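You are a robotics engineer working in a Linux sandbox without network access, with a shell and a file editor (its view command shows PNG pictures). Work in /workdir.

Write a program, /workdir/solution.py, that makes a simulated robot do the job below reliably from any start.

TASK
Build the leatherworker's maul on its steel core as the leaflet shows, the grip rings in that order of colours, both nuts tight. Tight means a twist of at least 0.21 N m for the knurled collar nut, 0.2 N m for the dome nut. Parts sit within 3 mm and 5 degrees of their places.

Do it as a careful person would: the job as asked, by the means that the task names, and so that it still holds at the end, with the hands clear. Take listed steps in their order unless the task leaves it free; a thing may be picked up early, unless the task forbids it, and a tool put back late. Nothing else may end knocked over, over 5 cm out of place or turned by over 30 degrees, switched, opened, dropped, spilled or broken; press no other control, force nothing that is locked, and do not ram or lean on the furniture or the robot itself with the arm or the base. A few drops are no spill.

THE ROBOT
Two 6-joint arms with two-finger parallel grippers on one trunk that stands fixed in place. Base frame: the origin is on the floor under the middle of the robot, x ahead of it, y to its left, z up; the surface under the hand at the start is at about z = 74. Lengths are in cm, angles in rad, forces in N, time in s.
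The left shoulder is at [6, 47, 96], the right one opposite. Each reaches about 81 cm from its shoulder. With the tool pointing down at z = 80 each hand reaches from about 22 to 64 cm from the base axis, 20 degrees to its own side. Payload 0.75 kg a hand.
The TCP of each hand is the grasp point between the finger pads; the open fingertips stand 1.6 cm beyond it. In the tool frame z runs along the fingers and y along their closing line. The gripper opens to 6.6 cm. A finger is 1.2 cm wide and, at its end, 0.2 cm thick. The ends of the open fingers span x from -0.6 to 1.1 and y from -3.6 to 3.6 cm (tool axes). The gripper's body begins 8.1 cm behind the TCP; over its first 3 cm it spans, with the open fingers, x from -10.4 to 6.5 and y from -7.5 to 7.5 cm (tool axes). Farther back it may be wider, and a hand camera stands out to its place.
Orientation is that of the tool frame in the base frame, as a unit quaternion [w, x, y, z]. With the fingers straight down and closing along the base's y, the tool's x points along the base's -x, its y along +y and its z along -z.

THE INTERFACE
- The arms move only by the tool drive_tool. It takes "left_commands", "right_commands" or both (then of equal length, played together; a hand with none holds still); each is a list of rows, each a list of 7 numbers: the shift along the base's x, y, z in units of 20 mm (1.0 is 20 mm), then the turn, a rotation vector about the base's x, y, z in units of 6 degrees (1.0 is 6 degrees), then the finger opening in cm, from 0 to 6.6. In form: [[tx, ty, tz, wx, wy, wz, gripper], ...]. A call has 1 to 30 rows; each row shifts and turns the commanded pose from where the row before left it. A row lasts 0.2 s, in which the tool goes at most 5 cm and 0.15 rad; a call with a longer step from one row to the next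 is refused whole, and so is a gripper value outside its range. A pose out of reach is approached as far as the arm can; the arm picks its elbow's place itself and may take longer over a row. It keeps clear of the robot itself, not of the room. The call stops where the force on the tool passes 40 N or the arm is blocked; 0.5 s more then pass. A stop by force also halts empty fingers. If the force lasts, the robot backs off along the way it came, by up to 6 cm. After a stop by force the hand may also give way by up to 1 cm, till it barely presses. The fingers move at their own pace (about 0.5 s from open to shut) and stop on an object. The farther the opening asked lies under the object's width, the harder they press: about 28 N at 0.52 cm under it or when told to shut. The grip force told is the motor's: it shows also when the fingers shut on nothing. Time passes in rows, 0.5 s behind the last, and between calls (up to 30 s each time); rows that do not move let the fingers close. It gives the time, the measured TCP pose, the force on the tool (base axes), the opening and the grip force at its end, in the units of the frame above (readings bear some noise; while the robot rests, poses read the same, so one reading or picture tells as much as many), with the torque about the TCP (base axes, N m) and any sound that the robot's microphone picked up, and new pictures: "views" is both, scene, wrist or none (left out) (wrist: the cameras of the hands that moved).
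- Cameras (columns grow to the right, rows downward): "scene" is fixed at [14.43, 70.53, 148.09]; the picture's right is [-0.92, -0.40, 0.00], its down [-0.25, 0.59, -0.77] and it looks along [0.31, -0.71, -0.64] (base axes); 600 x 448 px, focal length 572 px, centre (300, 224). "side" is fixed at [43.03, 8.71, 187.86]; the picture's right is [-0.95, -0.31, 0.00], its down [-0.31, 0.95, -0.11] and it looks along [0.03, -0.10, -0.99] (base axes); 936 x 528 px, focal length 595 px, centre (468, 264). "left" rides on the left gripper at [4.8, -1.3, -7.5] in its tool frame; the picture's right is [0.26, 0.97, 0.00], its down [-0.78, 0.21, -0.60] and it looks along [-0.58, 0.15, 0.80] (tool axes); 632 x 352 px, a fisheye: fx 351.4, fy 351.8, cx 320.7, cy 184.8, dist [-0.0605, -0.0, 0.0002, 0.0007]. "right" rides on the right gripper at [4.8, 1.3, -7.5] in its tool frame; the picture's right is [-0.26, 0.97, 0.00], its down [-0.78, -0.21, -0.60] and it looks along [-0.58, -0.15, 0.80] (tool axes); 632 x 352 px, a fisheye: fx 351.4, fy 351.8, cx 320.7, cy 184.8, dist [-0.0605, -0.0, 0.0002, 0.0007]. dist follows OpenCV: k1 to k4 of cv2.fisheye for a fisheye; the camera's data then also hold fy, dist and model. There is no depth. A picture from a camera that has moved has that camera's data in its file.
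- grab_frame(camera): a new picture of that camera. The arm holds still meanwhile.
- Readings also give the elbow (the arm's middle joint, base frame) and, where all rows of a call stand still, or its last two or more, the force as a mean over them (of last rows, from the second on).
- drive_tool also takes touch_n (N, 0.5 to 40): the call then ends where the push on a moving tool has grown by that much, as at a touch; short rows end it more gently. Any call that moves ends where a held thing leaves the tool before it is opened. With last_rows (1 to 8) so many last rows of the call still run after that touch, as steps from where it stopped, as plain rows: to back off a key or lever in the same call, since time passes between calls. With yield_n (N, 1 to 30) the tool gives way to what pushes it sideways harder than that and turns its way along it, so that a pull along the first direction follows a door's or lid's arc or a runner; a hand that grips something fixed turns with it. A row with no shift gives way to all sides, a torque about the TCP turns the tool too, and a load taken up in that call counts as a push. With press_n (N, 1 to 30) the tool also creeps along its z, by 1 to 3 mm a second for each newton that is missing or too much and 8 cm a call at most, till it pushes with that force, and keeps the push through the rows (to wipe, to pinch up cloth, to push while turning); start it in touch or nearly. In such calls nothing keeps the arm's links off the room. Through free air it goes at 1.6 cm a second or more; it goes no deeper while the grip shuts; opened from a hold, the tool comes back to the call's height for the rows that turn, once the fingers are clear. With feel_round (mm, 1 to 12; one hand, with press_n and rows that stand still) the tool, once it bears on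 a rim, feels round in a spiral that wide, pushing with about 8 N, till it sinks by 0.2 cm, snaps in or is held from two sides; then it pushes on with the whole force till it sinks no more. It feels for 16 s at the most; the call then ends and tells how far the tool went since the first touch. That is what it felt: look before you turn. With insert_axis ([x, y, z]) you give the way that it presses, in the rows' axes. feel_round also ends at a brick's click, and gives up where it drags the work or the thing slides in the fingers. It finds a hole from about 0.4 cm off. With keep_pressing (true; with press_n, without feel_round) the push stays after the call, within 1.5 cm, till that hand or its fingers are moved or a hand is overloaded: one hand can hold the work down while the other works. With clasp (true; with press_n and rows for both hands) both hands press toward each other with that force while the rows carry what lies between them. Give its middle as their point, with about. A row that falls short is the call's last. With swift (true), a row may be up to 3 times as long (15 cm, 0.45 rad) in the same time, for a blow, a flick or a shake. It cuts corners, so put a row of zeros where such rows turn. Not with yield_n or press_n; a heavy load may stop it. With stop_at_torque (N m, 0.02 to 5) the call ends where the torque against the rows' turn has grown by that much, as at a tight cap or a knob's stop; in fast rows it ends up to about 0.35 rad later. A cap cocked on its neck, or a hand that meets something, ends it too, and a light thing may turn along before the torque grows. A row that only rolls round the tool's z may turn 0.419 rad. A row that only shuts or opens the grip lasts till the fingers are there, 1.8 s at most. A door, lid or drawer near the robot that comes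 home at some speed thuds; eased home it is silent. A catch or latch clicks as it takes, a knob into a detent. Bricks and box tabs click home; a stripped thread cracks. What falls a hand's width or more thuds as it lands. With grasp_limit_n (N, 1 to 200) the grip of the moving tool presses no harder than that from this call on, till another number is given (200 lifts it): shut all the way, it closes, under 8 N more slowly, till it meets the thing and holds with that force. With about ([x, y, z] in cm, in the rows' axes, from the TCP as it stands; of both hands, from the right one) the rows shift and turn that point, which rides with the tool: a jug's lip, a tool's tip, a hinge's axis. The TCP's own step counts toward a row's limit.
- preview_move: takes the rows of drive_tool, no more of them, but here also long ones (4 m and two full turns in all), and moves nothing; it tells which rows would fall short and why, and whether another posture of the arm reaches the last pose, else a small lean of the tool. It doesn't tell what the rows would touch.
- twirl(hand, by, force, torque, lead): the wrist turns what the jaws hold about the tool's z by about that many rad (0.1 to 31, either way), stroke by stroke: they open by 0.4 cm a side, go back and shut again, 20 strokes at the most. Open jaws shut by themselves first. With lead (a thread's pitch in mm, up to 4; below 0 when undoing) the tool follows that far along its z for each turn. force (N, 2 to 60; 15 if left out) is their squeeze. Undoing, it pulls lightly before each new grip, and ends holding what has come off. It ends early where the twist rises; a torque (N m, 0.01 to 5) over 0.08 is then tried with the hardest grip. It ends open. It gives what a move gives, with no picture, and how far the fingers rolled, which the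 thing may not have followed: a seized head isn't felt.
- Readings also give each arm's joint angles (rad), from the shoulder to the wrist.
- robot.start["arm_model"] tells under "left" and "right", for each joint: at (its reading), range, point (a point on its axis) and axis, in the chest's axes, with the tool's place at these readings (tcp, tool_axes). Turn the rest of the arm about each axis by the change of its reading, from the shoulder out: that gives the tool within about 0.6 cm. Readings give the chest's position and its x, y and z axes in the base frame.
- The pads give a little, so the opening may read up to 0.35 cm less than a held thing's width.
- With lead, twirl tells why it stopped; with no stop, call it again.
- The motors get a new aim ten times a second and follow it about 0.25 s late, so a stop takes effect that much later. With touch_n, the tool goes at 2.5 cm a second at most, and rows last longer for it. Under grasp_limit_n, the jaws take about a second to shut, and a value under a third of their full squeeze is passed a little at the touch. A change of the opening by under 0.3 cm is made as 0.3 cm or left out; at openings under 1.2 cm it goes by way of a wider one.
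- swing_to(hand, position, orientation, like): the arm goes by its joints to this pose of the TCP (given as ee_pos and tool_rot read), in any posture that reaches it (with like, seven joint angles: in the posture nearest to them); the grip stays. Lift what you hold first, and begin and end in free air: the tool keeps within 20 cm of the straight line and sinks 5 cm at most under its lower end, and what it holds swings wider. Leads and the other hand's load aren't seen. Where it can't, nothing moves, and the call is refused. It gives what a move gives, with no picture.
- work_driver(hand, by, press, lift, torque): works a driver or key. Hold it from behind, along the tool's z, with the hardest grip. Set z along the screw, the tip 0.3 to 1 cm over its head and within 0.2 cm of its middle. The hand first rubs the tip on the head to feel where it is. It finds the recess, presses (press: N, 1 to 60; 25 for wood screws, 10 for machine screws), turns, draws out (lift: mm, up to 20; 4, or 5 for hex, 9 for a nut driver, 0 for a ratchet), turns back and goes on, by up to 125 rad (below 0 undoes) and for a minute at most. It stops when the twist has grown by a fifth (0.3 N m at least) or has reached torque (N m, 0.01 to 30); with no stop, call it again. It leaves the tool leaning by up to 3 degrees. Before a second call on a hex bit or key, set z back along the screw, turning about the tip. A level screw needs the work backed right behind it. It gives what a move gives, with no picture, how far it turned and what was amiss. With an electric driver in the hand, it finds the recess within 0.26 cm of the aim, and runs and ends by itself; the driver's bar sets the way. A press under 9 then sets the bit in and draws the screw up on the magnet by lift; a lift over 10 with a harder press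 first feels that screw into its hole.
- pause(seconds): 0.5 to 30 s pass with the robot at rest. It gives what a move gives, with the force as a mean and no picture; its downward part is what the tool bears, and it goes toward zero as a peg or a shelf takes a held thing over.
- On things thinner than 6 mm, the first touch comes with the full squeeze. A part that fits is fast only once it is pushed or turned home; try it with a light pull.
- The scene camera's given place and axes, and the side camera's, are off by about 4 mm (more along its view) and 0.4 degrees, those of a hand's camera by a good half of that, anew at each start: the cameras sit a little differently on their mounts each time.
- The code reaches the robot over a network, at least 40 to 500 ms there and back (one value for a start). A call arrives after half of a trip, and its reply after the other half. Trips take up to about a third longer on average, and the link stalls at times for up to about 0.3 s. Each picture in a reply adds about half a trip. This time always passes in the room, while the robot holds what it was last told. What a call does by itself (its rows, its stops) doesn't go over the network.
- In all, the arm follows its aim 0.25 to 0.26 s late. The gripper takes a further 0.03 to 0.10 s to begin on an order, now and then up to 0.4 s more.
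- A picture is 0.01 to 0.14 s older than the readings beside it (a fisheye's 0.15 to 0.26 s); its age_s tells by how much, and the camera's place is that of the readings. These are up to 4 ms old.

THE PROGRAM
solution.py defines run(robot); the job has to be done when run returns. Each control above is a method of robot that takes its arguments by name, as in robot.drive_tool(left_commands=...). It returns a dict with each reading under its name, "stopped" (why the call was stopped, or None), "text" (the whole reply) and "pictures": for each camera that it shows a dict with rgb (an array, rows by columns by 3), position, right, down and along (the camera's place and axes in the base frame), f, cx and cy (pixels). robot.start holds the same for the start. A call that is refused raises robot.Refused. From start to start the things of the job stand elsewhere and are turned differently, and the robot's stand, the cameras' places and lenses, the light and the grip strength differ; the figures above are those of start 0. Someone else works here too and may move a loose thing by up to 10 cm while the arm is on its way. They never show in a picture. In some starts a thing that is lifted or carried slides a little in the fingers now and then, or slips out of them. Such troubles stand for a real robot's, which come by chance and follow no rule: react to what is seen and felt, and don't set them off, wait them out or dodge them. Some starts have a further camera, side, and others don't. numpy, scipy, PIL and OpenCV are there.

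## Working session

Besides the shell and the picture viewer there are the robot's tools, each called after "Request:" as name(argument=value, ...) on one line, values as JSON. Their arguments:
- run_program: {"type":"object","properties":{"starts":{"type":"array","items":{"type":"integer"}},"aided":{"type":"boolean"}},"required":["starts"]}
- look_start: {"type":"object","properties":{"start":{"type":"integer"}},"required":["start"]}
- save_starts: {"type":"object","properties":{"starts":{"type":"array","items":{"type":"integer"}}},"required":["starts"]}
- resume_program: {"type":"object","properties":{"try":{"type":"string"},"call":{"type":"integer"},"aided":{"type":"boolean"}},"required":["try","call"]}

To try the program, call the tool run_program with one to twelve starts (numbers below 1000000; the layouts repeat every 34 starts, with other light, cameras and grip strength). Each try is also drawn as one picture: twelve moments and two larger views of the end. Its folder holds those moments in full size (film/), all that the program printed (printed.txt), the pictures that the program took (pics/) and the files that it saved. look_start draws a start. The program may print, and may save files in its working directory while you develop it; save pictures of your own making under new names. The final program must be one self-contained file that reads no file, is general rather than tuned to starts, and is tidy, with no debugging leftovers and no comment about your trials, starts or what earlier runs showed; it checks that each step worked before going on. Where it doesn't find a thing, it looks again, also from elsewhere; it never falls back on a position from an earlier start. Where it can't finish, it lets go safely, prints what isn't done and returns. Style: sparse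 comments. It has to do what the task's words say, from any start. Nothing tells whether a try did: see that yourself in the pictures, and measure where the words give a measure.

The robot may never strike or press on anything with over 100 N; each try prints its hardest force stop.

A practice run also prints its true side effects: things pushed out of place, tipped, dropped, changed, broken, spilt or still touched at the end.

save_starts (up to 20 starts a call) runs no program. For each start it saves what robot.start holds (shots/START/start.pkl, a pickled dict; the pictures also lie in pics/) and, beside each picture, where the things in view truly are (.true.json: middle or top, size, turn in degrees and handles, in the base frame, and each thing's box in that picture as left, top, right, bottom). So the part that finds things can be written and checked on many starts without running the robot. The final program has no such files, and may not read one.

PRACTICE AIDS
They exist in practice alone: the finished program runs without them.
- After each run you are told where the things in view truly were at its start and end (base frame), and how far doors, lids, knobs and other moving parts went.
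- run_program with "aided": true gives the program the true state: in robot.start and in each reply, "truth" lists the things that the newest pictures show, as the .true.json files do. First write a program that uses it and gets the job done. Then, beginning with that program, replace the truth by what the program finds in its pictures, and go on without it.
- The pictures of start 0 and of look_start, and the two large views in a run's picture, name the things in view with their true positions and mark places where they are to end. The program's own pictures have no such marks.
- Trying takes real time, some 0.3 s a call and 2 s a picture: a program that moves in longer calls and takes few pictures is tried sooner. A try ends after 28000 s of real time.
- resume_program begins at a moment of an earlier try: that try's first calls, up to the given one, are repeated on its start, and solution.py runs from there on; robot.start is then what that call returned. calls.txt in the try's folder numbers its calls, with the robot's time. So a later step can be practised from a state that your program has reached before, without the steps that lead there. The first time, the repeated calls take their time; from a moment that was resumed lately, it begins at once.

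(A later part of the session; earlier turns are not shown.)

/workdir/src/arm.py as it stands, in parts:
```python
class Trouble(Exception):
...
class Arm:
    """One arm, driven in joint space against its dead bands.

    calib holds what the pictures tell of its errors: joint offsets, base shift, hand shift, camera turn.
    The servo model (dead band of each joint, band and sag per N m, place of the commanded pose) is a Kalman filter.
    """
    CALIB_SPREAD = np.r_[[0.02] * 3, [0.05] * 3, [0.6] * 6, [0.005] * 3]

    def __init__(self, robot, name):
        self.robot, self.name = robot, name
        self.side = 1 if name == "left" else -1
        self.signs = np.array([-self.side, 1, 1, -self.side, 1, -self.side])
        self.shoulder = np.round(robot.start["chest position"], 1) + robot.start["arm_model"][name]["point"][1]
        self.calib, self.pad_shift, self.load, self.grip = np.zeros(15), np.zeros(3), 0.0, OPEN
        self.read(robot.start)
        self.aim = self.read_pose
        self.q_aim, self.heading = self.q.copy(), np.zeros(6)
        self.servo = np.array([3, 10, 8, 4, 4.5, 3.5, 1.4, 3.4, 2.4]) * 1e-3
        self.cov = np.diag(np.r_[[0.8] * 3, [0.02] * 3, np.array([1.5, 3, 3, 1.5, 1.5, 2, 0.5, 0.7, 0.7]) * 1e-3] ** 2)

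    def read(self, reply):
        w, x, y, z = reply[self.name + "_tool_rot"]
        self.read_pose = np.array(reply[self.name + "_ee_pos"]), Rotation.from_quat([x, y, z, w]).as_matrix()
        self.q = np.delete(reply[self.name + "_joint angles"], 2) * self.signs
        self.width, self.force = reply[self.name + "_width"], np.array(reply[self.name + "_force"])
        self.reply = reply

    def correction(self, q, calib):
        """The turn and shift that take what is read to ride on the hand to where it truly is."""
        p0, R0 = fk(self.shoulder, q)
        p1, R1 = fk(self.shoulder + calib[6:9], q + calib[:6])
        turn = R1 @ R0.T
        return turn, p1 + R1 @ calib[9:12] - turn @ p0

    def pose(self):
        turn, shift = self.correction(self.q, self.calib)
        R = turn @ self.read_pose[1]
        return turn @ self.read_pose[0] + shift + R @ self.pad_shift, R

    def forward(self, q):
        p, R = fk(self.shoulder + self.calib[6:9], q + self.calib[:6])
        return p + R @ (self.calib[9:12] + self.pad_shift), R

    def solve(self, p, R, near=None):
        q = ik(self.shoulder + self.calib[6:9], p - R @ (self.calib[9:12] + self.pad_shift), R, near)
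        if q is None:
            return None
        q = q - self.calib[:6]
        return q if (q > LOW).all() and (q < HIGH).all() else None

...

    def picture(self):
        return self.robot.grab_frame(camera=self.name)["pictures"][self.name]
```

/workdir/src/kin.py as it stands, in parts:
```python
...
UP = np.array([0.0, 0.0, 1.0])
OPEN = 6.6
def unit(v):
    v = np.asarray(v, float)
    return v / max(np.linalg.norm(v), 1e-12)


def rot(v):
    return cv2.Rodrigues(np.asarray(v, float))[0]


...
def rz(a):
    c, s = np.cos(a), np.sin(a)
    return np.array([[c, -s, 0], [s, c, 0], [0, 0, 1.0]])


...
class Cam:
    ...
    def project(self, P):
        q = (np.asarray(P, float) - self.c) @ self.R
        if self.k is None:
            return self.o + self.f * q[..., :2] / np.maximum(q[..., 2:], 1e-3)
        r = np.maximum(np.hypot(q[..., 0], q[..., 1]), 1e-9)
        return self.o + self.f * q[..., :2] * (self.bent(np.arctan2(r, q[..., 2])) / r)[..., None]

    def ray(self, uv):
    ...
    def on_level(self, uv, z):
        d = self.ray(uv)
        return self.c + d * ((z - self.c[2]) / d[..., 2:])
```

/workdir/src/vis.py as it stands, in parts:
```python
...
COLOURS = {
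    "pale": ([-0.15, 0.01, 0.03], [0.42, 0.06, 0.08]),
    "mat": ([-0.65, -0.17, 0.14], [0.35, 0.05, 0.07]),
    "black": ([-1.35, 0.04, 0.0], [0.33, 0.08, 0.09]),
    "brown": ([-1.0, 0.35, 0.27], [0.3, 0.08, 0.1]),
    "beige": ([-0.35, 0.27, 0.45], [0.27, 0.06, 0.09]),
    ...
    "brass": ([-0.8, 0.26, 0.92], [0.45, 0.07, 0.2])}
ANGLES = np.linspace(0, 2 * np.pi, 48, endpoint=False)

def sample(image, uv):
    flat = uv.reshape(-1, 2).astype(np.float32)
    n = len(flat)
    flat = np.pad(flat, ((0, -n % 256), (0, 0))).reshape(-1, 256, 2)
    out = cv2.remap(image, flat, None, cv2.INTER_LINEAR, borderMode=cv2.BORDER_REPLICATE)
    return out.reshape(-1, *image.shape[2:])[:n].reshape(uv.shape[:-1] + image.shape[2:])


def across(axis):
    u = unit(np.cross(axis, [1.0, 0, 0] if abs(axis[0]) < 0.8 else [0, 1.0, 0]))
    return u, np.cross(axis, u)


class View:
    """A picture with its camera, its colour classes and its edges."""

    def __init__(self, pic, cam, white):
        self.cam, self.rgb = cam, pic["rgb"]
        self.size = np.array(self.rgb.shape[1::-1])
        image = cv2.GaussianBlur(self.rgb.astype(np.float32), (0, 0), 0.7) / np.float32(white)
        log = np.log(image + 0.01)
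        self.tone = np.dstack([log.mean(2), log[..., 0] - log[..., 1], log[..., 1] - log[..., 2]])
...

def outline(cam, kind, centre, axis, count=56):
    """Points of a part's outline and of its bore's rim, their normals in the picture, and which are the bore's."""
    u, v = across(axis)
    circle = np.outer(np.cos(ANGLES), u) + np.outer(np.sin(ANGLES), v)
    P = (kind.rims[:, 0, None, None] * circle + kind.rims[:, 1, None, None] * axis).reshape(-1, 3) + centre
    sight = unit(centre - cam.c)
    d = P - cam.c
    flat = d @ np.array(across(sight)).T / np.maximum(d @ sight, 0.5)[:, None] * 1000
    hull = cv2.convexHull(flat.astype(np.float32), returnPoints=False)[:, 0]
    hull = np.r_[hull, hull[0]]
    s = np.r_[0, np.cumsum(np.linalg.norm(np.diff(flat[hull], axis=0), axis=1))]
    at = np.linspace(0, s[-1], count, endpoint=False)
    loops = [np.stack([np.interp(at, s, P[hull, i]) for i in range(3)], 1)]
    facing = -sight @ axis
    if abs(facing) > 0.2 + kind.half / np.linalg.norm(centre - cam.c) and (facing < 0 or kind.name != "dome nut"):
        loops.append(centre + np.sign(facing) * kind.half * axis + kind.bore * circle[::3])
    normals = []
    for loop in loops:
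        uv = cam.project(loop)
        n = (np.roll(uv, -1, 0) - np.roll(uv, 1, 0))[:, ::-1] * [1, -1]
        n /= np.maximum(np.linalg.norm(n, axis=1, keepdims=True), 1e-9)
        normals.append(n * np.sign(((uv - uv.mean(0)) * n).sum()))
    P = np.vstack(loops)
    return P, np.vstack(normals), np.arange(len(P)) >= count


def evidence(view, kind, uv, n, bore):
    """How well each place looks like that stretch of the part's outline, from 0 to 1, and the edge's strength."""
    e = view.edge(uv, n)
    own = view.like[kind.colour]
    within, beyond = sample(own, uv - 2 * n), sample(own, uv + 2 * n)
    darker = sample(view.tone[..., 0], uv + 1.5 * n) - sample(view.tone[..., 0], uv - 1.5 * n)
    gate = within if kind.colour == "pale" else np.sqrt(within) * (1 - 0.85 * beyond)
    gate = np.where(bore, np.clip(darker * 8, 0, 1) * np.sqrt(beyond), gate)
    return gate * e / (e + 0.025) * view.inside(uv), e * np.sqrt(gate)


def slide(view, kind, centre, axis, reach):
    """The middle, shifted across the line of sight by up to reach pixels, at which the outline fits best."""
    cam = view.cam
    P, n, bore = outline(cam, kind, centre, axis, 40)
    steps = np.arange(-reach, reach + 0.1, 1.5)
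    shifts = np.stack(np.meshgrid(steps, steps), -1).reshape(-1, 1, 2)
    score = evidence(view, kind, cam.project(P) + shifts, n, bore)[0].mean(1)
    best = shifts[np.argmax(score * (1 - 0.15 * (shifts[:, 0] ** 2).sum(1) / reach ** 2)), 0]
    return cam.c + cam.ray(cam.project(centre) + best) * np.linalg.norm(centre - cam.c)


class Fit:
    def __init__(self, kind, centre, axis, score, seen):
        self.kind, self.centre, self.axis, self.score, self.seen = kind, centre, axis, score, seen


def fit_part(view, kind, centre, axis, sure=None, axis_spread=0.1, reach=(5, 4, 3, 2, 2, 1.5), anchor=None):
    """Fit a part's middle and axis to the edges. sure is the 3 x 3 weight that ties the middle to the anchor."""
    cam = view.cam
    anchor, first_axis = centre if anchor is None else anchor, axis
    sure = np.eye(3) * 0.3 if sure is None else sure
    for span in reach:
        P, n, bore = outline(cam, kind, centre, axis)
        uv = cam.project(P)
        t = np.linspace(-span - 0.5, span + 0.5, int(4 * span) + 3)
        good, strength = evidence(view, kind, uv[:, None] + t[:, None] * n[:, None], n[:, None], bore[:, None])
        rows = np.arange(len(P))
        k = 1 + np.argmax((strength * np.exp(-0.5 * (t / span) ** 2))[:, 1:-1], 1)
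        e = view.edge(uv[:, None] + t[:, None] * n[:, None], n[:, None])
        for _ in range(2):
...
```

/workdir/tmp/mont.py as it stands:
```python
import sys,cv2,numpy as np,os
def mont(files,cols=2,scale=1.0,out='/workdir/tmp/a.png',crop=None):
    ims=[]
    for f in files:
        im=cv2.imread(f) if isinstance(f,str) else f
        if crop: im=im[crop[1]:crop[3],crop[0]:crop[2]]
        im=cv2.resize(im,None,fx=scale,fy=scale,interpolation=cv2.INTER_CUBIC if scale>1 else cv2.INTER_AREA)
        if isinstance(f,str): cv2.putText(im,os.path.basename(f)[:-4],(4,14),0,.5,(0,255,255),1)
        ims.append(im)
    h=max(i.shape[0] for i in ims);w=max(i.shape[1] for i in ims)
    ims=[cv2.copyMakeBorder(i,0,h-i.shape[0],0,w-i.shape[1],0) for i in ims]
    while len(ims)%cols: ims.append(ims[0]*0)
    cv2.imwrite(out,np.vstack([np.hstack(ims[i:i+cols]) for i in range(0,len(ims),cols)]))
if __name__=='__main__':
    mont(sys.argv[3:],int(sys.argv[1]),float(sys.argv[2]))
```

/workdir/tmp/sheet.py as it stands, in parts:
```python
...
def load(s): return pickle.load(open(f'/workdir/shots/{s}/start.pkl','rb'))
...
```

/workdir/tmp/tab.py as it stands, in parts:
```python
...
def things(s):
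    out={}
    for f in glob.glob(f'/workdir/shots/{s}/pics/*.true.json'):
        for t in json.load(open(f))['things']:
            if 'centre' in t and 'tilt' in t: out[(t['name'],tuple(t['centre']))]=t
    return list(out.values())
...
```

View /workdir/tmp/a.png

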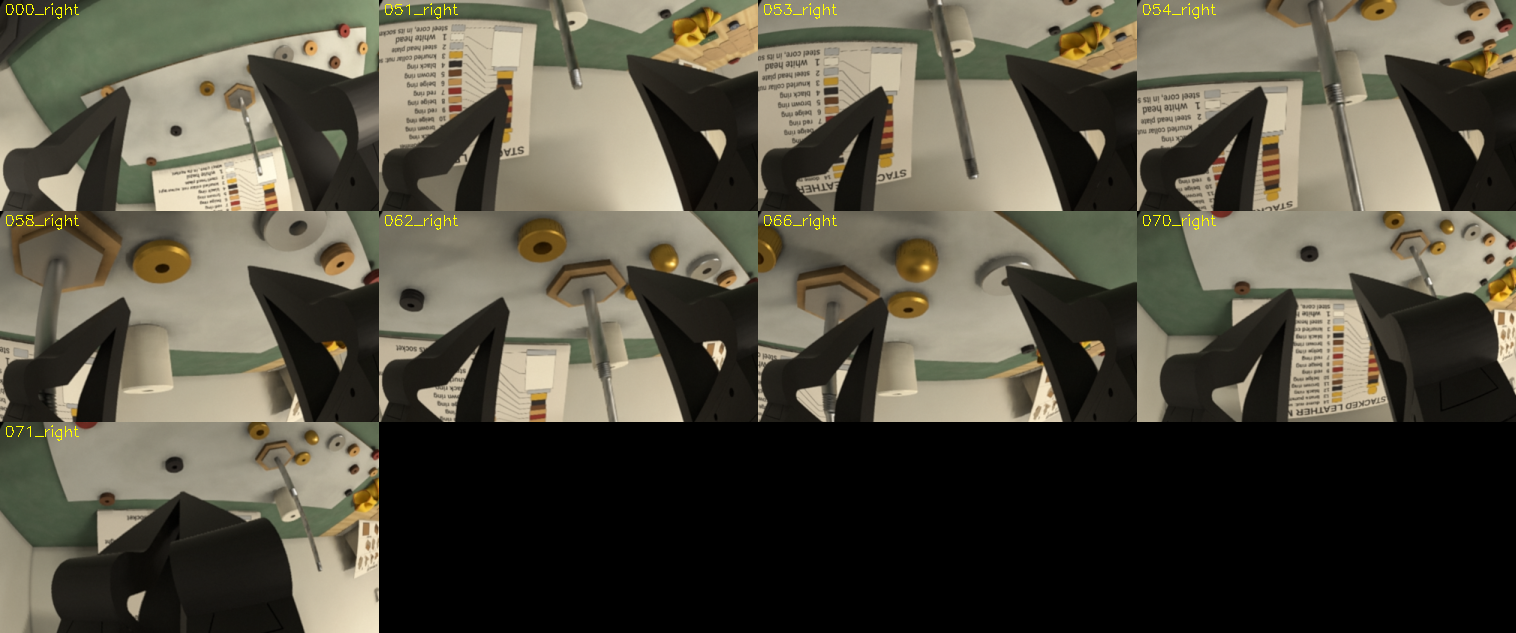

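```bash
cd /workdir && cat > tmp/an8.py <<'E'
exec(open('/workdir/tmp/dbg.py').read())
from tab import things
rows=[]
for s in range(34):
    b=[t for t in things(s) if t['name']=='maul board']
    if not b: continue
    bc=np.array(b[0]['centre'])
    d=pickle.load(open(f'shots/{s}/start.pkl','rb'))
    for c,pic in d['pictures'].items():
        C=Cam(pic);H,W=pic['rgb'].shape[:2];uv=np.stack(np.meshgrid(np.arange(0,W,3),np.arange(0,H,3)),-1);P=C.on_level(uv,75.2);px=pic['rgb'][::3,::3].astype(float)
        ok=(C.ray(uv)[...,2]<0)
        m=(abs(P[...,0]-bc[0])<11)&(abs(P[...,1]-bc[1])<34)&ok&(px.mean(2)>90)
        g=(abs(P[...,0]-(bc[0]-20))<4)&(abs(P[...,1]-bc[1])<34)&ok&(px[...,1]>px[...,0]*1.04)&(px.mean(2)>40)
        if m.sum()>300 and g.sum()>100:
            w=np.median(px[m],0);t=np.median(px[g],0)
            rows.append([s,c in('left','right'),w.mean(),np.log(w[0]/w[1]),np.log(w[1]/w[2]),t.mean(),np.log(t[0]/t[1]),np.log(t[1]/t[2])])
r=np.array(rows,float)
for k in(0,1): print(np.percentile(r[r[:,1]==k][:,2:],[0,5,50,95,100],axis=0))
print(pickle.load(open('runs/006_start0/survey.pkl','rb'))['shots'][3][2]['right'])
E
python3 tmp/an8.py
```

```text
[[130.    -0.08   0.01  69.67  -0.26   0.13]
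 [139.13  -0.02   0.03  76.    -0.21   0.17]
 [159.5    0.04   0.08  87.    -0.15   0.22]
 [179.     0.09   0.13 103.85  -0.08   0.28]
 [193.67   0.13   0.16 107.33  -0.07   0.31]]
[[104.67  -0.05  -0.05  55.    -0.24   0.08]
 [146.55  -0.03   0.04  82.43  -0.21   0.17]
 [175.     0.04   0.08  98.33  -0.14   0.22]
 [210.87   0.07   0.13 123.58  -0.1    0.28]
 [249.33   0.11   0.16 125.67  -0.07   0.32]]
[0.18 0.98 0.07]
```

```bash
cd /workdir && cp -r src tmp/src_v1 && python3 - <<'E'
import re
s=open('src/vis.py').read()
head=s[:s.index('class View:')]
head=head.replace('''ANGLES = ''','''MAT, BOARD = 74.0, 75.2
ANGLES = ''')
body='''class Block:
    """Numbers that are fitted to the pictures, each tied to a guess by its spread."""

    def __init__(self, guess, spread):
        self.guess, self.spread = np.array(guess, float), np.array(spread, float)
        self.x = self.guess.copy()

    def points(self, local):
        return self.x[:3] + np.asarray(local, float) @ rot(self.x[3:]).T


def board_grey(rgb, area, white):
    """The board's colour in this picture: the middle of what looks nearly white within the area."""
    pixels = np.log(rgb[area] + 1.0)
    for _ in range(3):
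        d = pixels - np.log(white)
        light, red, blue = d.mean(1), d[:, 0] - d[:, 1], d[:, 1] - d[:, 2]
        pale = (light / 0.55 + red / 0.18 > -1) & (light > -0.7) & (abs(red) < 0.14) & (abs(blue) < 0.16)
        if pale.sum() > 100:
            white = np.exp(np.median(pixels[pale], 0))
    return white


class View:
    """A picture with its colour classes and edges. place(calib) gives its camera's true axes and position."""

    def __init__(self, pic, calib, place, white):
        self.pic, self.calib, self.place, self.rgb = pic, calib, place, pic["rgb"]
        self.wobble = Block(np.zeros(6), [0.02] * 3 + [0.001] * 3)
        self.sightings, self.size = {}, np.array(self.rgb.shape[1::-1])
        self.update()
        uv = np.stack(np.meshgrid(np.arange(0, self.size[0], 4), np.arange(0, self.size[1], 4)), -1)
        P = self.cam.on_level(uv, BOARD)
        area = (self.cam.ray(uv)[..., 2] < -0.15) & (abs(P[..., 0] - 48) < 20) & (abs(P[..., 1] + 8) < 45)
        self.white = board_grey(self.rgb[::4, ::4], area, white)
        image = cv2.GaussianBlur(self.rgb.astype(np.float32), (0, 0), 0.7) / np.float32(self.white)
        log = np.log(image + 0.01)
        self.light = log.mean(2)
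        tone = np.dstack([self.light, log[..., 0] - log[..., 1], log[..., 1] - log[..., 2]])
        cost = {c: (((tone - np.float32(m)) / np.float32(s)) ** 2).sum(2) for c, (m, s) in COLOURS.items()}
        cost["black"] = np.where(self.light < -1.5, np.minimum(cost["black"], 3), cost["black"])
        odds = {c: 1 / (1 + v / 6) ** 4 for c, v in cost.items()}
        total = sum(odds.values()) + 0.002
        self.classes = {c: (255 * v / total).astype(np.uint8) for c, v in odds.items()}
        r, g, b = cv2.split(image)
        mix = np.dstack([(r + g + b) / 3, (r - g) * 1.3, g - b])
        gx = cv2.Sobel(mix, cv2.CV_32F, 1, 0, scale=0.125)
        gy = cv2.Sobel(mix, cv2.CV_32F, 0, 1, scale=0.125)
        level = (cv2.blur(mix[..., 0], (5, 5)) + 0.15) ** 2
        self.tensor = np.dstack([(gx * gx).sum(2) / level, (gx * gy).sum(2) / level, (gy * gy).sum(2) / level])
        gross = cv2.morphologyEx((self.light < -1.15).astype(np.uint8), cv2.MORPH_OPEN, np.ones((3, 3)))
        gross &= self.classes["black"] + self.classes["pale"] > 100
        _, label = cv2.connectedComponents(gross)
        border = np.unique(np.r_[label[0], label[-1], label[:, 0], label[:, -1]])
        self.masked = cv2.dilate(np.isin(label, border[border > 0]).astype(np.uint8), np.ones((5, 5)))

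    def update(self):
        R, c = self.place(self.calib.x)
        self.cam = Cam(self.pic, rot(self.wobble.x[3:]) @ R, c + self.wobble.x[:3])

    def like(self, colour, uv):
        return sample(self.classes[colour], uv) / 255

    def inside(self, uv, margin=2):
        return ((uv >= margin) & (uv <= self.size - 1 - margin)).all(-1)

    def shows(self, uv):
        return self.inside(uv) & (sample(self.masked, uv) == 0)

    def edge(self, uv, n):
        """Strength of an edge with normal n, less what runs across it."""
        t = sample(self.tensor, uv)
        along = t[..., 0] * n[..., 0] ** 2 + 2 * t[..., 1] * n[..., 0] * n[..., 1] + t[..., 2] * n[..., 1] ** 2
        return np.sqrt(np.maximum(along - 3 * (t[..., 0] + t[..., 2] - along), 0))


def normals(cam, P, outward):
    """Picture normals of lines through P, given as (along, outward) directions."""
    uv = cam.project(P)
    along, out = (cam.project(P + 0.05 * np.asarray(d)) - uv for d in outward)
    n = along[..., ::-1] * [1, -1]
    n /= np.maximum(np.linalg.norm(n, axis=-1, keepdims=True), 1e-9)
    return uv, n * np.where((n * out).sum(-1, keepdims=True) < 0, -1, 1)


def crest(t, rough, fine):
    """For each row the place of the crest of fine that lies by the best of rough, its index, and whether it is one."""
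    rows = np.arange(len(rough))
    k = 1 + np.argmax(rough[:, 1:-1], 1)
    for _ in range(2):
        k = np.clip(k + np.sign(np.maximum(fine[rows, k + 1], fine[rows, k]) -
                                np.maximum(fine[rows, k - 1], fine[rows, k])).astype(int), 1, len(t) - 2)
    a, b, c = fine[rows, k - 1], fine[rows, k], fine[rows, k + 1]
    off = t[k] + np.clip(0.5 * (a - c) / np.minimum(a - 2 * b + c, -1e-6), -1, 1) * (t[1] - t[0])
    return off, (rows, k), b >= np.maximum(a, c)


def slopes(cam, P, n):
    """How far each point moves along its picture normal for a shift in the room."""
    return (((cam.project(P + 0.01 * np.eye(3)[:, None]) - cam.project(P)) * n).sum(-1) / 0.01).T


'''
outl=s[s.index('def outline('):s.index('def evidence(')].replace('normals','found')
rest='''def evidence(view, kind, uv, n, bore):
    """How well each place looks like that stretch of the part's outline, from 0 to 1, and the edge's strength."""
    e = view.edge(uv, n)
    within, beyond = view.like(kind.colour, uv - 2 * n), view.like(kind.colour, uv + 2 * n)
    darker = sample(view.light, uv + 1.5 * n) - sample(view.light, uv - 1.5 * n)
    gate = within if kind.colour == "pale" else np.sqrt(within) * (1 - 0.85 * beyond)
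    gate = np.where(bore, np.clip(darker * 8, 0, 1) * np.sqrt(beyond), gate)
    return gate * e / (e + 0.025) * view.inside(uv), e, gate


def slide(view, kind, centre, axis, reach):
    """The middle, shifted across the line of sight by up to reach pixels, at which the outline fits best."""
    cam = view.cam
    P, n, bore = outline(cam, kind, centre, axis, 40)
    steps = np.arange(-reach, reach + 0.1, 1.5)
    shifts = np.stack(np.meshgrid(steps, steps), -1).reshape(-1, 1, 2)
    score = evidence(view, kind, cam.project(P) + shifts, n, bore)[0].mean(1)
    best = shifts[np.argmax(score * (1 - 0.15 * (shifts[:, 0] ** 2).sum(1) / reach ** 2)), 0]
    return cam.c + cam.ray(cam.project(centre) + best) * np.linalg.norm(centre - cam.c)


class Fit:
    def __init__(self, kind, centre, axis, scores=(), seen=()):
        self.kind, self.centre, self.axis, self.scores, self.seen = kind, centre, axis, scores, seen
        self.score = np.dot(scores, seen) / max(np.sum(seen), 0.4)


def trace(view, kind, centre, axis, span):
    """Look for a part's edges within span pixels of its outline."""
    P, n, bore = outline(view.cam, kind, centre, axis)
    uv = view.cam.project(P)
    t = np.linspace(-span - 0.5, span + 0.5, int(4 * span) + 3)
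    good, e, gate = evidence(view, kind, uv[:, None] + t[:, None] * n[:, None], n[:, None], bore[:, None])
    off, at, real = crest(t, e * np.sqrt(gate) * np.exp(-0.5 * (t / span) ** 2), e)
    shown = view.inside(uv) & (bore | view.shows(uv + 2 * n))
    return P, n, off, good[at] * real * shown, shown


def fit_part(views, kind, centre, axis, sure=None, axis_spread=0.1, reach=(5, 4, 3, 2, 2, 1.5), anchor=None):
    """Fit a part's middle and axis to the edges. sure is the 3 x 3 weight that ties the middle to the anchor."""
    anchor, first_axis = centre if anchor is None else anchor, axis
    tie = np.diag([0.3, 0.3, 0.3, 1 / axis_spread, 1 / axis_spread])
    if sure is not None:
        tie[:3, :3] = sure
    for span in reach:
        traced = [trace(view, kind, centre, axis, span) for view in views]
        P, _, off, weight, shown = (np.concatenate(column) for column in zip(*traced))
        G = np.vstack([slopes(view.cam, t[0], t[1]) for view, t in zip(views, traced)])
        uv = np.array(across(axis))
        A = np.c_[G, np.cross(P - centre, G) @ uv.T]
        pull = tie @ np.r_[anchor - centre, uv @ np.cross(axis, first_axis)]
        x = np.zeros(5)
        for scale in (span, span / 2, max(span / 3, 0.5)):
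            w = np.sqrt(weight) / (1 + ((off - A @ x) / scale / 1.5) ** 2)
            x = np.linalg.lstsq(np.vstack([A * w[:, None], tie]), np.r_[off * w, pull], rcond=None)[0]
        centre, axis = centre + x[:3], rot(x[3:] @ uv) @ axis
    cuts = np.cumsum([len(t[0]) for t in traced])[:-1]
    hits = np.split(weight * np.exp(-0.5 * ((off - A @ x) / 0.8) ** 2), cuts)
    shown = np.split(shown, cuts)
    return Fit(kind, centre, axis, [h.sum() / max(s.sum(), 1) for h, s in zip(hits, shown)], [s.mean() for s in shown])
'''
open('src/vis.py','w').write(head+body+outl+rest)
a=open('src/arm.py').read()
a=a.replace('''    CALIB_SPREAD = np.r_[[0.02] * 3, [0.05] * 3, [0.6] * 6, [0.005] * 3]
''','')
a=a.replace('''        self.calib, self.pad_shift, self.load, self.grip = np.zeros(15), np.zeros(3), 0.0, OPEN
''','''        self.calib = Block(np.zeros(15), [0.02] * 3 + [0.05] * 3 + [0.6] * 6 + [0.005] * 3)
        self.pad_shift, self.load, self.grip = np.zeros(3), 0.0, OPEN
''')
a=a.replace('self.calib[','self.calib.x[').replace('self.correction(self.q, self.calib)','self.correction(self.q, self.calib.x)')
a=a.replace('''    def picture(self):
        return self.robot.grab_frame(camera=self.name)["pictures"][self.name]
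''','''    def camera(self, pic, q):
        told = Cam(pic)

        def place(calib):
            turn, shift = self.correction(q, calib)
            return turn @ told.R @ rot(calib[12:]), turn @ told.c + shift
        return place
''')
open('src/arm.py','w').write(a)
E
cat > src/world.py <<'E'


BOARD_HALF = np.array([14.0, 38.0])
ROD, SHANK, SHANK_TOP, CORE_TOP = 0.4, 0.6, 9.5, 21.6


def grid(x0, x1, y0, y1, z, step):
    x, y = np.meshgrid(np.arange(x0, x1, step), np.arange(y0, y1, step), indexing="ij")
    return np.dstack([x, y, np.full_like(x, z, float)])


class World:
    """What the pictures tell: board, core and parts, fitted together with the errors of arms and cameras."""

    def __init__(self):
        self.views, self.parts, self.whites, self.mounts = [], [], {}, {}
        self.board = self.core = None

    def add(self, name, pic, arm=None):
        if arm:
            calib, place = arm.calib, arm.camera(pic, arm.q)
        else:
            told = Cam(pic)
            calib = self.mounts.setdefault(name, Block(np.zeros(6), [0.5] * 3 + [0.008] * 3))

            def place(x):
                return rot(x[3:]) @ told.R, told.c + x[:3]
        view = View(pic, calib, place, self.whites.get(name, np.array([172.0, 165.0, 152.0])))
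        view.arm, self.whites[name] = arm, view.white
        self.views.append(view)
        return view

    def adjust(self, rounds=3):
        """Bundle adjustment over all that has been sighted."""
        views = [v for v in self.views if v.sightings]
        blocks = list(dict.fromkeys(b for v in views for b in (v.calib, v.wobble, *v.sightings)))
        ends = np.cumsum([len(b.x) for b in blocks])
        slots = {b: np.arange(e - len(b.x), e) for b, e in zip(blocks, ends)}
        tie = np.concatenate([b.spread for b in blocks]) ** -2.0
        moves = []
        for v in views:
            R0, c0 = v.place(v.calib.x)
            steps = [v.place(v.calib.x + 1e-4 * e) for e in np.eye(len(v.calib.x))]
            moves.append(np.array([np.r_[c - c0, (R @ R0.T)[[2, 0, 1], [1, 2, 0]]] for R, c in steps]).T / 1e-4)
        for _ in range(rounds):
            H, g = np.diag(tie), tie * np.concatenate([b.guess - b.x for b in blocks])
            for v, move in zip(views, moves):
                for mark, (local, uv, n, sigma) in v.sightings.items():
                    P = mark.points(local)
                    miss, G = ((uv - v.cam.project(P)) * n).sum(1), slopes(v.cam, P, n)
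                    own = -np.c_[G, np.cross(P - v.cam.c, G)]
                    J = np.c_[own @ move, own, G, np.cross(P - mark.x[:3], G)]
                    w = sigma ** -2.0 / (1 + (miss / sigma / 2.5) ** 2)
                    k = np.r_[slots[v.calib], slots[v.wobble], slots[mark]]
                    H[np.ix_(k, k)] += (J.T * w) @ J
                    g[k] += (J.T * w) @ miss
            step = np.linalg.solve(H, g)
            for b in blocks:
                b.x = b.x + step[slots[b]]
            for v in self.views:
                v.update()

    def find_board(self):
        P = grid(10, 100, -80, 70, BOARD, 1.0)
        total, count = 0, 0.5
        for v in self.views:
            uv = v.cam.project(P)
            shown = v.shows(uv)
            total, count = total + (v.like("pale", uv) - v.like("mat", uv)) * shown, count + shown
        found = []
        for yaw in np.radians(np.arange(-45, 45, 3)):
            over = (abs(grid(-45, 46, -45, 46, 0, 1.0) @ rz(yaw))[..., :2] - BOARD_HALF).max(2)
            match = cv2.filter2D(total / count, -1, (over < 0) * 1.5 - (over < 4), borderType=cv2.BORDER_CONSTANT)
            found.append((match.max(), yaw, P.reshape(-1, 3)[match.argmax()]))
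        score, yaw, middle = max(found, key=lambda f: f[0])
        if score < 0.8 * BOARD_HALF.prod():
            raise Trouble("the board isn't found")
        self.board = Block([*middle, 0, 0, yaw], [5, 5, 0.005, 1e-4, 1e-4, 0.1])

    def off_board(self, P):
        """How far points lie beyond the board's edge; below zero on it."""
        return (abs((np.asarray(P) - self.board.x[:3]) @ rz(self.board.x[5]))[..., :2] - BOARD_HALF).max(-1)

    def swivel(self, arm):
        """A first guess of the wrist's errors: the offsets that lay the board best into its pictures."""
        rng = np.random.default_rng(0)
        clouds = []
        for v in [v for v in self.views if v.arm is arm]:
            uv = rng.uniform(0, 1, (1500, 2)) * v.size
            P = v.cam.on_level(uv, BOARD)
            keep = v.shows(uv) & (abs(self.off_board(P)) < 6) & (v.cam.ray(uv)[:, 2] < -0.3)
            clouds.append((v, v.cam.ray(uv[keep]) @ v.cam.R, (v.like("pale", uv) - v.like("mat", uv))[keep]))

        def match(x):
            total = 0
            for v, rays, pale in clouds:
                R, c = v.place(x)
                d = rays @ R.T
                total -= pale @ np.clip(self.off_board(c + d * (BOARD - c[2]) / d[:, 2:]), -1, 1)
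            return total
        for step in (0.04, 0.04, 0.02, 0.01):
            trials = [arm.calib.x + np.r_[0, 0, 0, step * (np.array(k) - 1), np.zeros(9)] for k in np.ndindex(3, 3, 3)]
            arm.calib.x = max(trials, key=match)
        for v in self.views:
            v.update()

    def sight_board(self, view, span, sigma=1.0):
        local, along = [], []
        for k in range(4):
            a, b = (np.r_[BOARD_HALF * s, 0] for s in ([(1, 1), (-1, 1), (-1, -1), (1, -1)] * 2)[k:k + 2])
            count = int(np.linalg.norm(b - a) / 1.5)
            local += list(np.linspace(a, b, count + 2)[1:-1])
            along += [unit(b - a) @ rot(self.board.x[3:]).T] * count
        local, along = np.array(local), np.array(along)
        P = self.board.points(local)
        uv, n = normals(view.cam, P, (along, np.cross(along, UP)))
        t = np.arange(-span - 1, span + 1.1, 0.5)
        line, m = uv[:, None] + t[:, None] * n[:, None], n[:, None]
        gate = view.like("pale", line - 2.5 * m) * view.like("pale", line - 5 * m) * (1 - view.like("pale", line + 2.5 * m))
        e = view.edge(line, m)
        off, at, real = crest(t, gate * np.minimum(e, 0.08), e)
        uv = uv + off[:, None] * n
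        keep = real & (gate[at] > 0.5) & (e[at] > 0.02) & view.shows(uv) & view.inside(uv, 6)
        keep &= (view.cam.c[2] - BOARD > 0.25 * np.linalg.norm(P - view.cam.c, axis=1))
        view.sightings[self.board] = local[keep], uv[keep], n[keep], sigma * 1.5

    def calibrate(self, arms):
        self.find_board()
        for arm in arms:
            self.swivel(arm)
        for span in (24, 14, 7, 3):
            for v in self.views:
                self.sight_board(v, span if v.arm else span / 2 + 1, span / 6 + 0.3)
            self.adjust()
E
cat > tmp/dbg.py <<'E'
import sys,pickle,json,glob,os,time
sys.path.insert(0,'/workdir/tmp')
for f in ('kin','vis','arm','world','find','plan','job'):
    if os.path.exists(f'/workdir/src/{f}.py'): exec(compile(open(f'/workdir/src/{f}.py').read(),f'/workdir/src/{f}.py','exec'))
from mont import mont
from tab import things
rad=np.radians
np.set_printoptions(precision=2,suppress=True,linewidth=190)
def loadpic(f):
    p=json.load(open(f[:-4]+'.json'));p={k:(np.array(v) if isinstance(v,list) else v) for k,v in p.items()};p['rgb']=cv2.imread(f)[:,:,::-1].copy();return p
def dots(im,uv,col=(0,255,0),s=1,r=8):
    for u in np.reshape(uv,(-1,2)):
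        if abs(u).max()<3000: cv2.circle(im,tuple(((u+.5)*s*16-8).astype(int).tolist()),r,col,-1,cv2.LINE_AA,4)
def draw(im,cam,kind,c,a,col=(0,255,0),s=1):
    P,n,b=outline(cam,kind,np.array(c,float),a); dots(im,cam.project(P),col,s,max(8,int(5*s)))
def tkinds(t):
    n=t['name']
    if 'ring' in n: return {3.0:['black ring'],3.2:['brown ring'],3.4:['red ring','beige ring']}.get(t['size'][0],[])
    return {'maul head':['head'],'head plate':['plate'],'brass pommel':['pommel'],'knurled collar nut':['collar nut'],'dome nut':['dome nut']}.get(n,[])
class Fake:
    def __init__(s,start): s.start=start
def survey(path,use=('scene','side','left','right')):
    d=pickle.load(open(path,'rb'));rb=Fake(d['start']);arms={n:Arm(rb,n) for n in('left','right')};W=World()
    for n,q,pic in d['shots']:
        if n not in use: continue
        if q is not None: arms[n].q=q
        W.add(n,pic,arms.get(n))
    return W,arms
E
cat > tmp/t1.py <<'E'
exec(open('/workdir/tmp/dbg.py').read())
for s in (0,4,9,16,22,26):
  for use in (('scene','side','left','right'),('left','right')):
    t=time.time();W,arms=survey(f'runs/006_start{s}/survey.pkl',use);t1=time.time()
    W.calibrate(arms.values())
    res=[]
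    for v in W.views:
        l,uv,n,_=v.sightings[W.board];res.append(((uv-v.cam.project(W.board.points(l)))*n).sum(1))
    r=np.concatenate(res)
    print(s,'%.1f %.1f'%(t1-t,time.time()-t1),W.board.x,[x['centre'] for x in things(s) if 'board' in x['name']],len(r),'med %.2f'%np.median(abs(r)),'bad %.2f'%(abs(r)>1.5).mean(),np.degrees(arms['right'].calib.x[:6]),arms['right'].calib.x[6:12])
    if s==4 and len(use)==4:
        ims=[]
        for v in W.views:
            im=v.rgb[:,:,::-1].copy();im[v.masked>0]=(im[v.masked>0]*.5+[80,0,0]);l,uv,n,_=v.sightings[W.board];dots(im,uv,(0,0,255),r=24);dots(im,v.cam.project(W.board.points(l)))
            for t in things(s):
                if tkinds(t): dots(im,v.cam.project(np.array(t['centre'])),(255,0,255),r=24)
            ims.append(im)
        mont(ims[2::2]+[ims[0][:352]],3,1)
E
python3 tmp/t1.py
```

```text
0 1.4 0.5 [52.85 -3.33 75.2  -0.   -0.   -0.  ] [[53.0, -3.5, 74.9]] 942 med 0.12 bad 0.01 [ 0.87  0.18 -0.3  -3.05  0.29  0.46] [-0.08  0.36 -0.25 -0.36  0.06 -0.09]
0 1.1 0.5 [53.07 -3.78 75.2  -0.   -0.   -0.  ] [[53.0, -3.5, 74.9]] 747 med 0.14 bad 0.01 [ 0.61  0.18 -0.3  -3.05  0.29  0.45] [-0.06  0.12 -0.24 -0.36  0.06 -0.09]
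4 1.3 0.5 [53.1  -3.41 75.2   0.   -0.    0.  ] [[53.0, -3.5, 74.9]] 1031 med 0.11 bad 0.01 [ 0.09  0.05  0.03  0.05 -0.61  0.57] [-0.04 -0.03  0.04 -0.05  0.07 -0.44]
4 1.0 0.5 [53.32 -3.37 75.2   0.   -0.    0.  ] [[53.0, -3.5, 74.9]] 817 med 0.12 bad 0.01 [ 0.01  0.05  0.02  0.05 -0.59  0.57] [ 0.1   0.07  0.04 -0.05  0.07 -0.44]
9 1.3 0.5 [ 57.86 -13.66  75.2    0.    -0.    -0.  ] [[58.0, -13.5, 74.9]] 889 med 0.10 bad 0.01 [-0.11  0.3  -0.03 -0.61  1.48 -2.7 ] [ 0.4   0.15  0.12 -0.3  -0.04  0.12]
9 1.0 0.5 [ 57.86 -13.9   75.2    0.    -0.    -0.01] [[58.0, -13.5, 74.9]] 701 med 0.12 bad 0.01 [-0.51  0.27  0.   -0.61  1.47 -2.69] [ 0.17  0.27  0.13 -0.31 -0.04  0.14]
16 1.3 0.5 [53.22 -3.46 75.2  -0.    0.   -0.  ] [] 951 med 0.11 bad 0.01 [-0.2   0.46 -0.49 -0.12  0.95 -2.58] [ 0.24  0.24  0.   -0.17  0.08 -0.46]
16 1.1 0.5 [53.26 -3.74 75.2  -0.    0.   -0.01] [] 757 med 0.13 bad 0.01 [-0.39  0.46 -0.5  -0.12  0.96 -2.57] [ 0.14  0.12  0.   -0.17  0.08 -0.46]
22 1.3 0.5 [52.88 -3.42 75.2  -0.   -0.    0.  ] [[53.0, -3.5, 74.9]] 1040 med 0.10 bad 0.01 [-0.29  0.28 -0.3   1.22  1.13 -2.25] [ 0.25 -0.14  0.    0.25  0.07 -0.27]
22 1.0 0.5 [52.77 -3.34 75.2  -0.   -0.    0.  ] [[53.0, -3.5, 74.9]] 835 med 0.11 bad 0.01 [-0.38  0.28 -0.29  1.21  1.12 -2.22] [ 0.05  0.03  0.02  0.26  0.08 -0.25]
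26 1.3 0.5 [57.84 -8.09 75.2  -0.   -0.    0.  ] [] 973 med 0.15 bad 0.01 [-1.2   0.1  -0.93  3.65 -0.63 -1.62] [-0.63 -0.01 -0.51 -0.37  0.06 -0.29]
26 1.0 0.5 [58.19 -7.93 75.2  -0.   -0.    0.01] [] 787 med 0.15 bad 0.02 [-0.89  0.13 -0.97  3.64 -0.62 -1.59] [-0.07 -0.12 -0.48 -0.36  0.07 -0.28]
```

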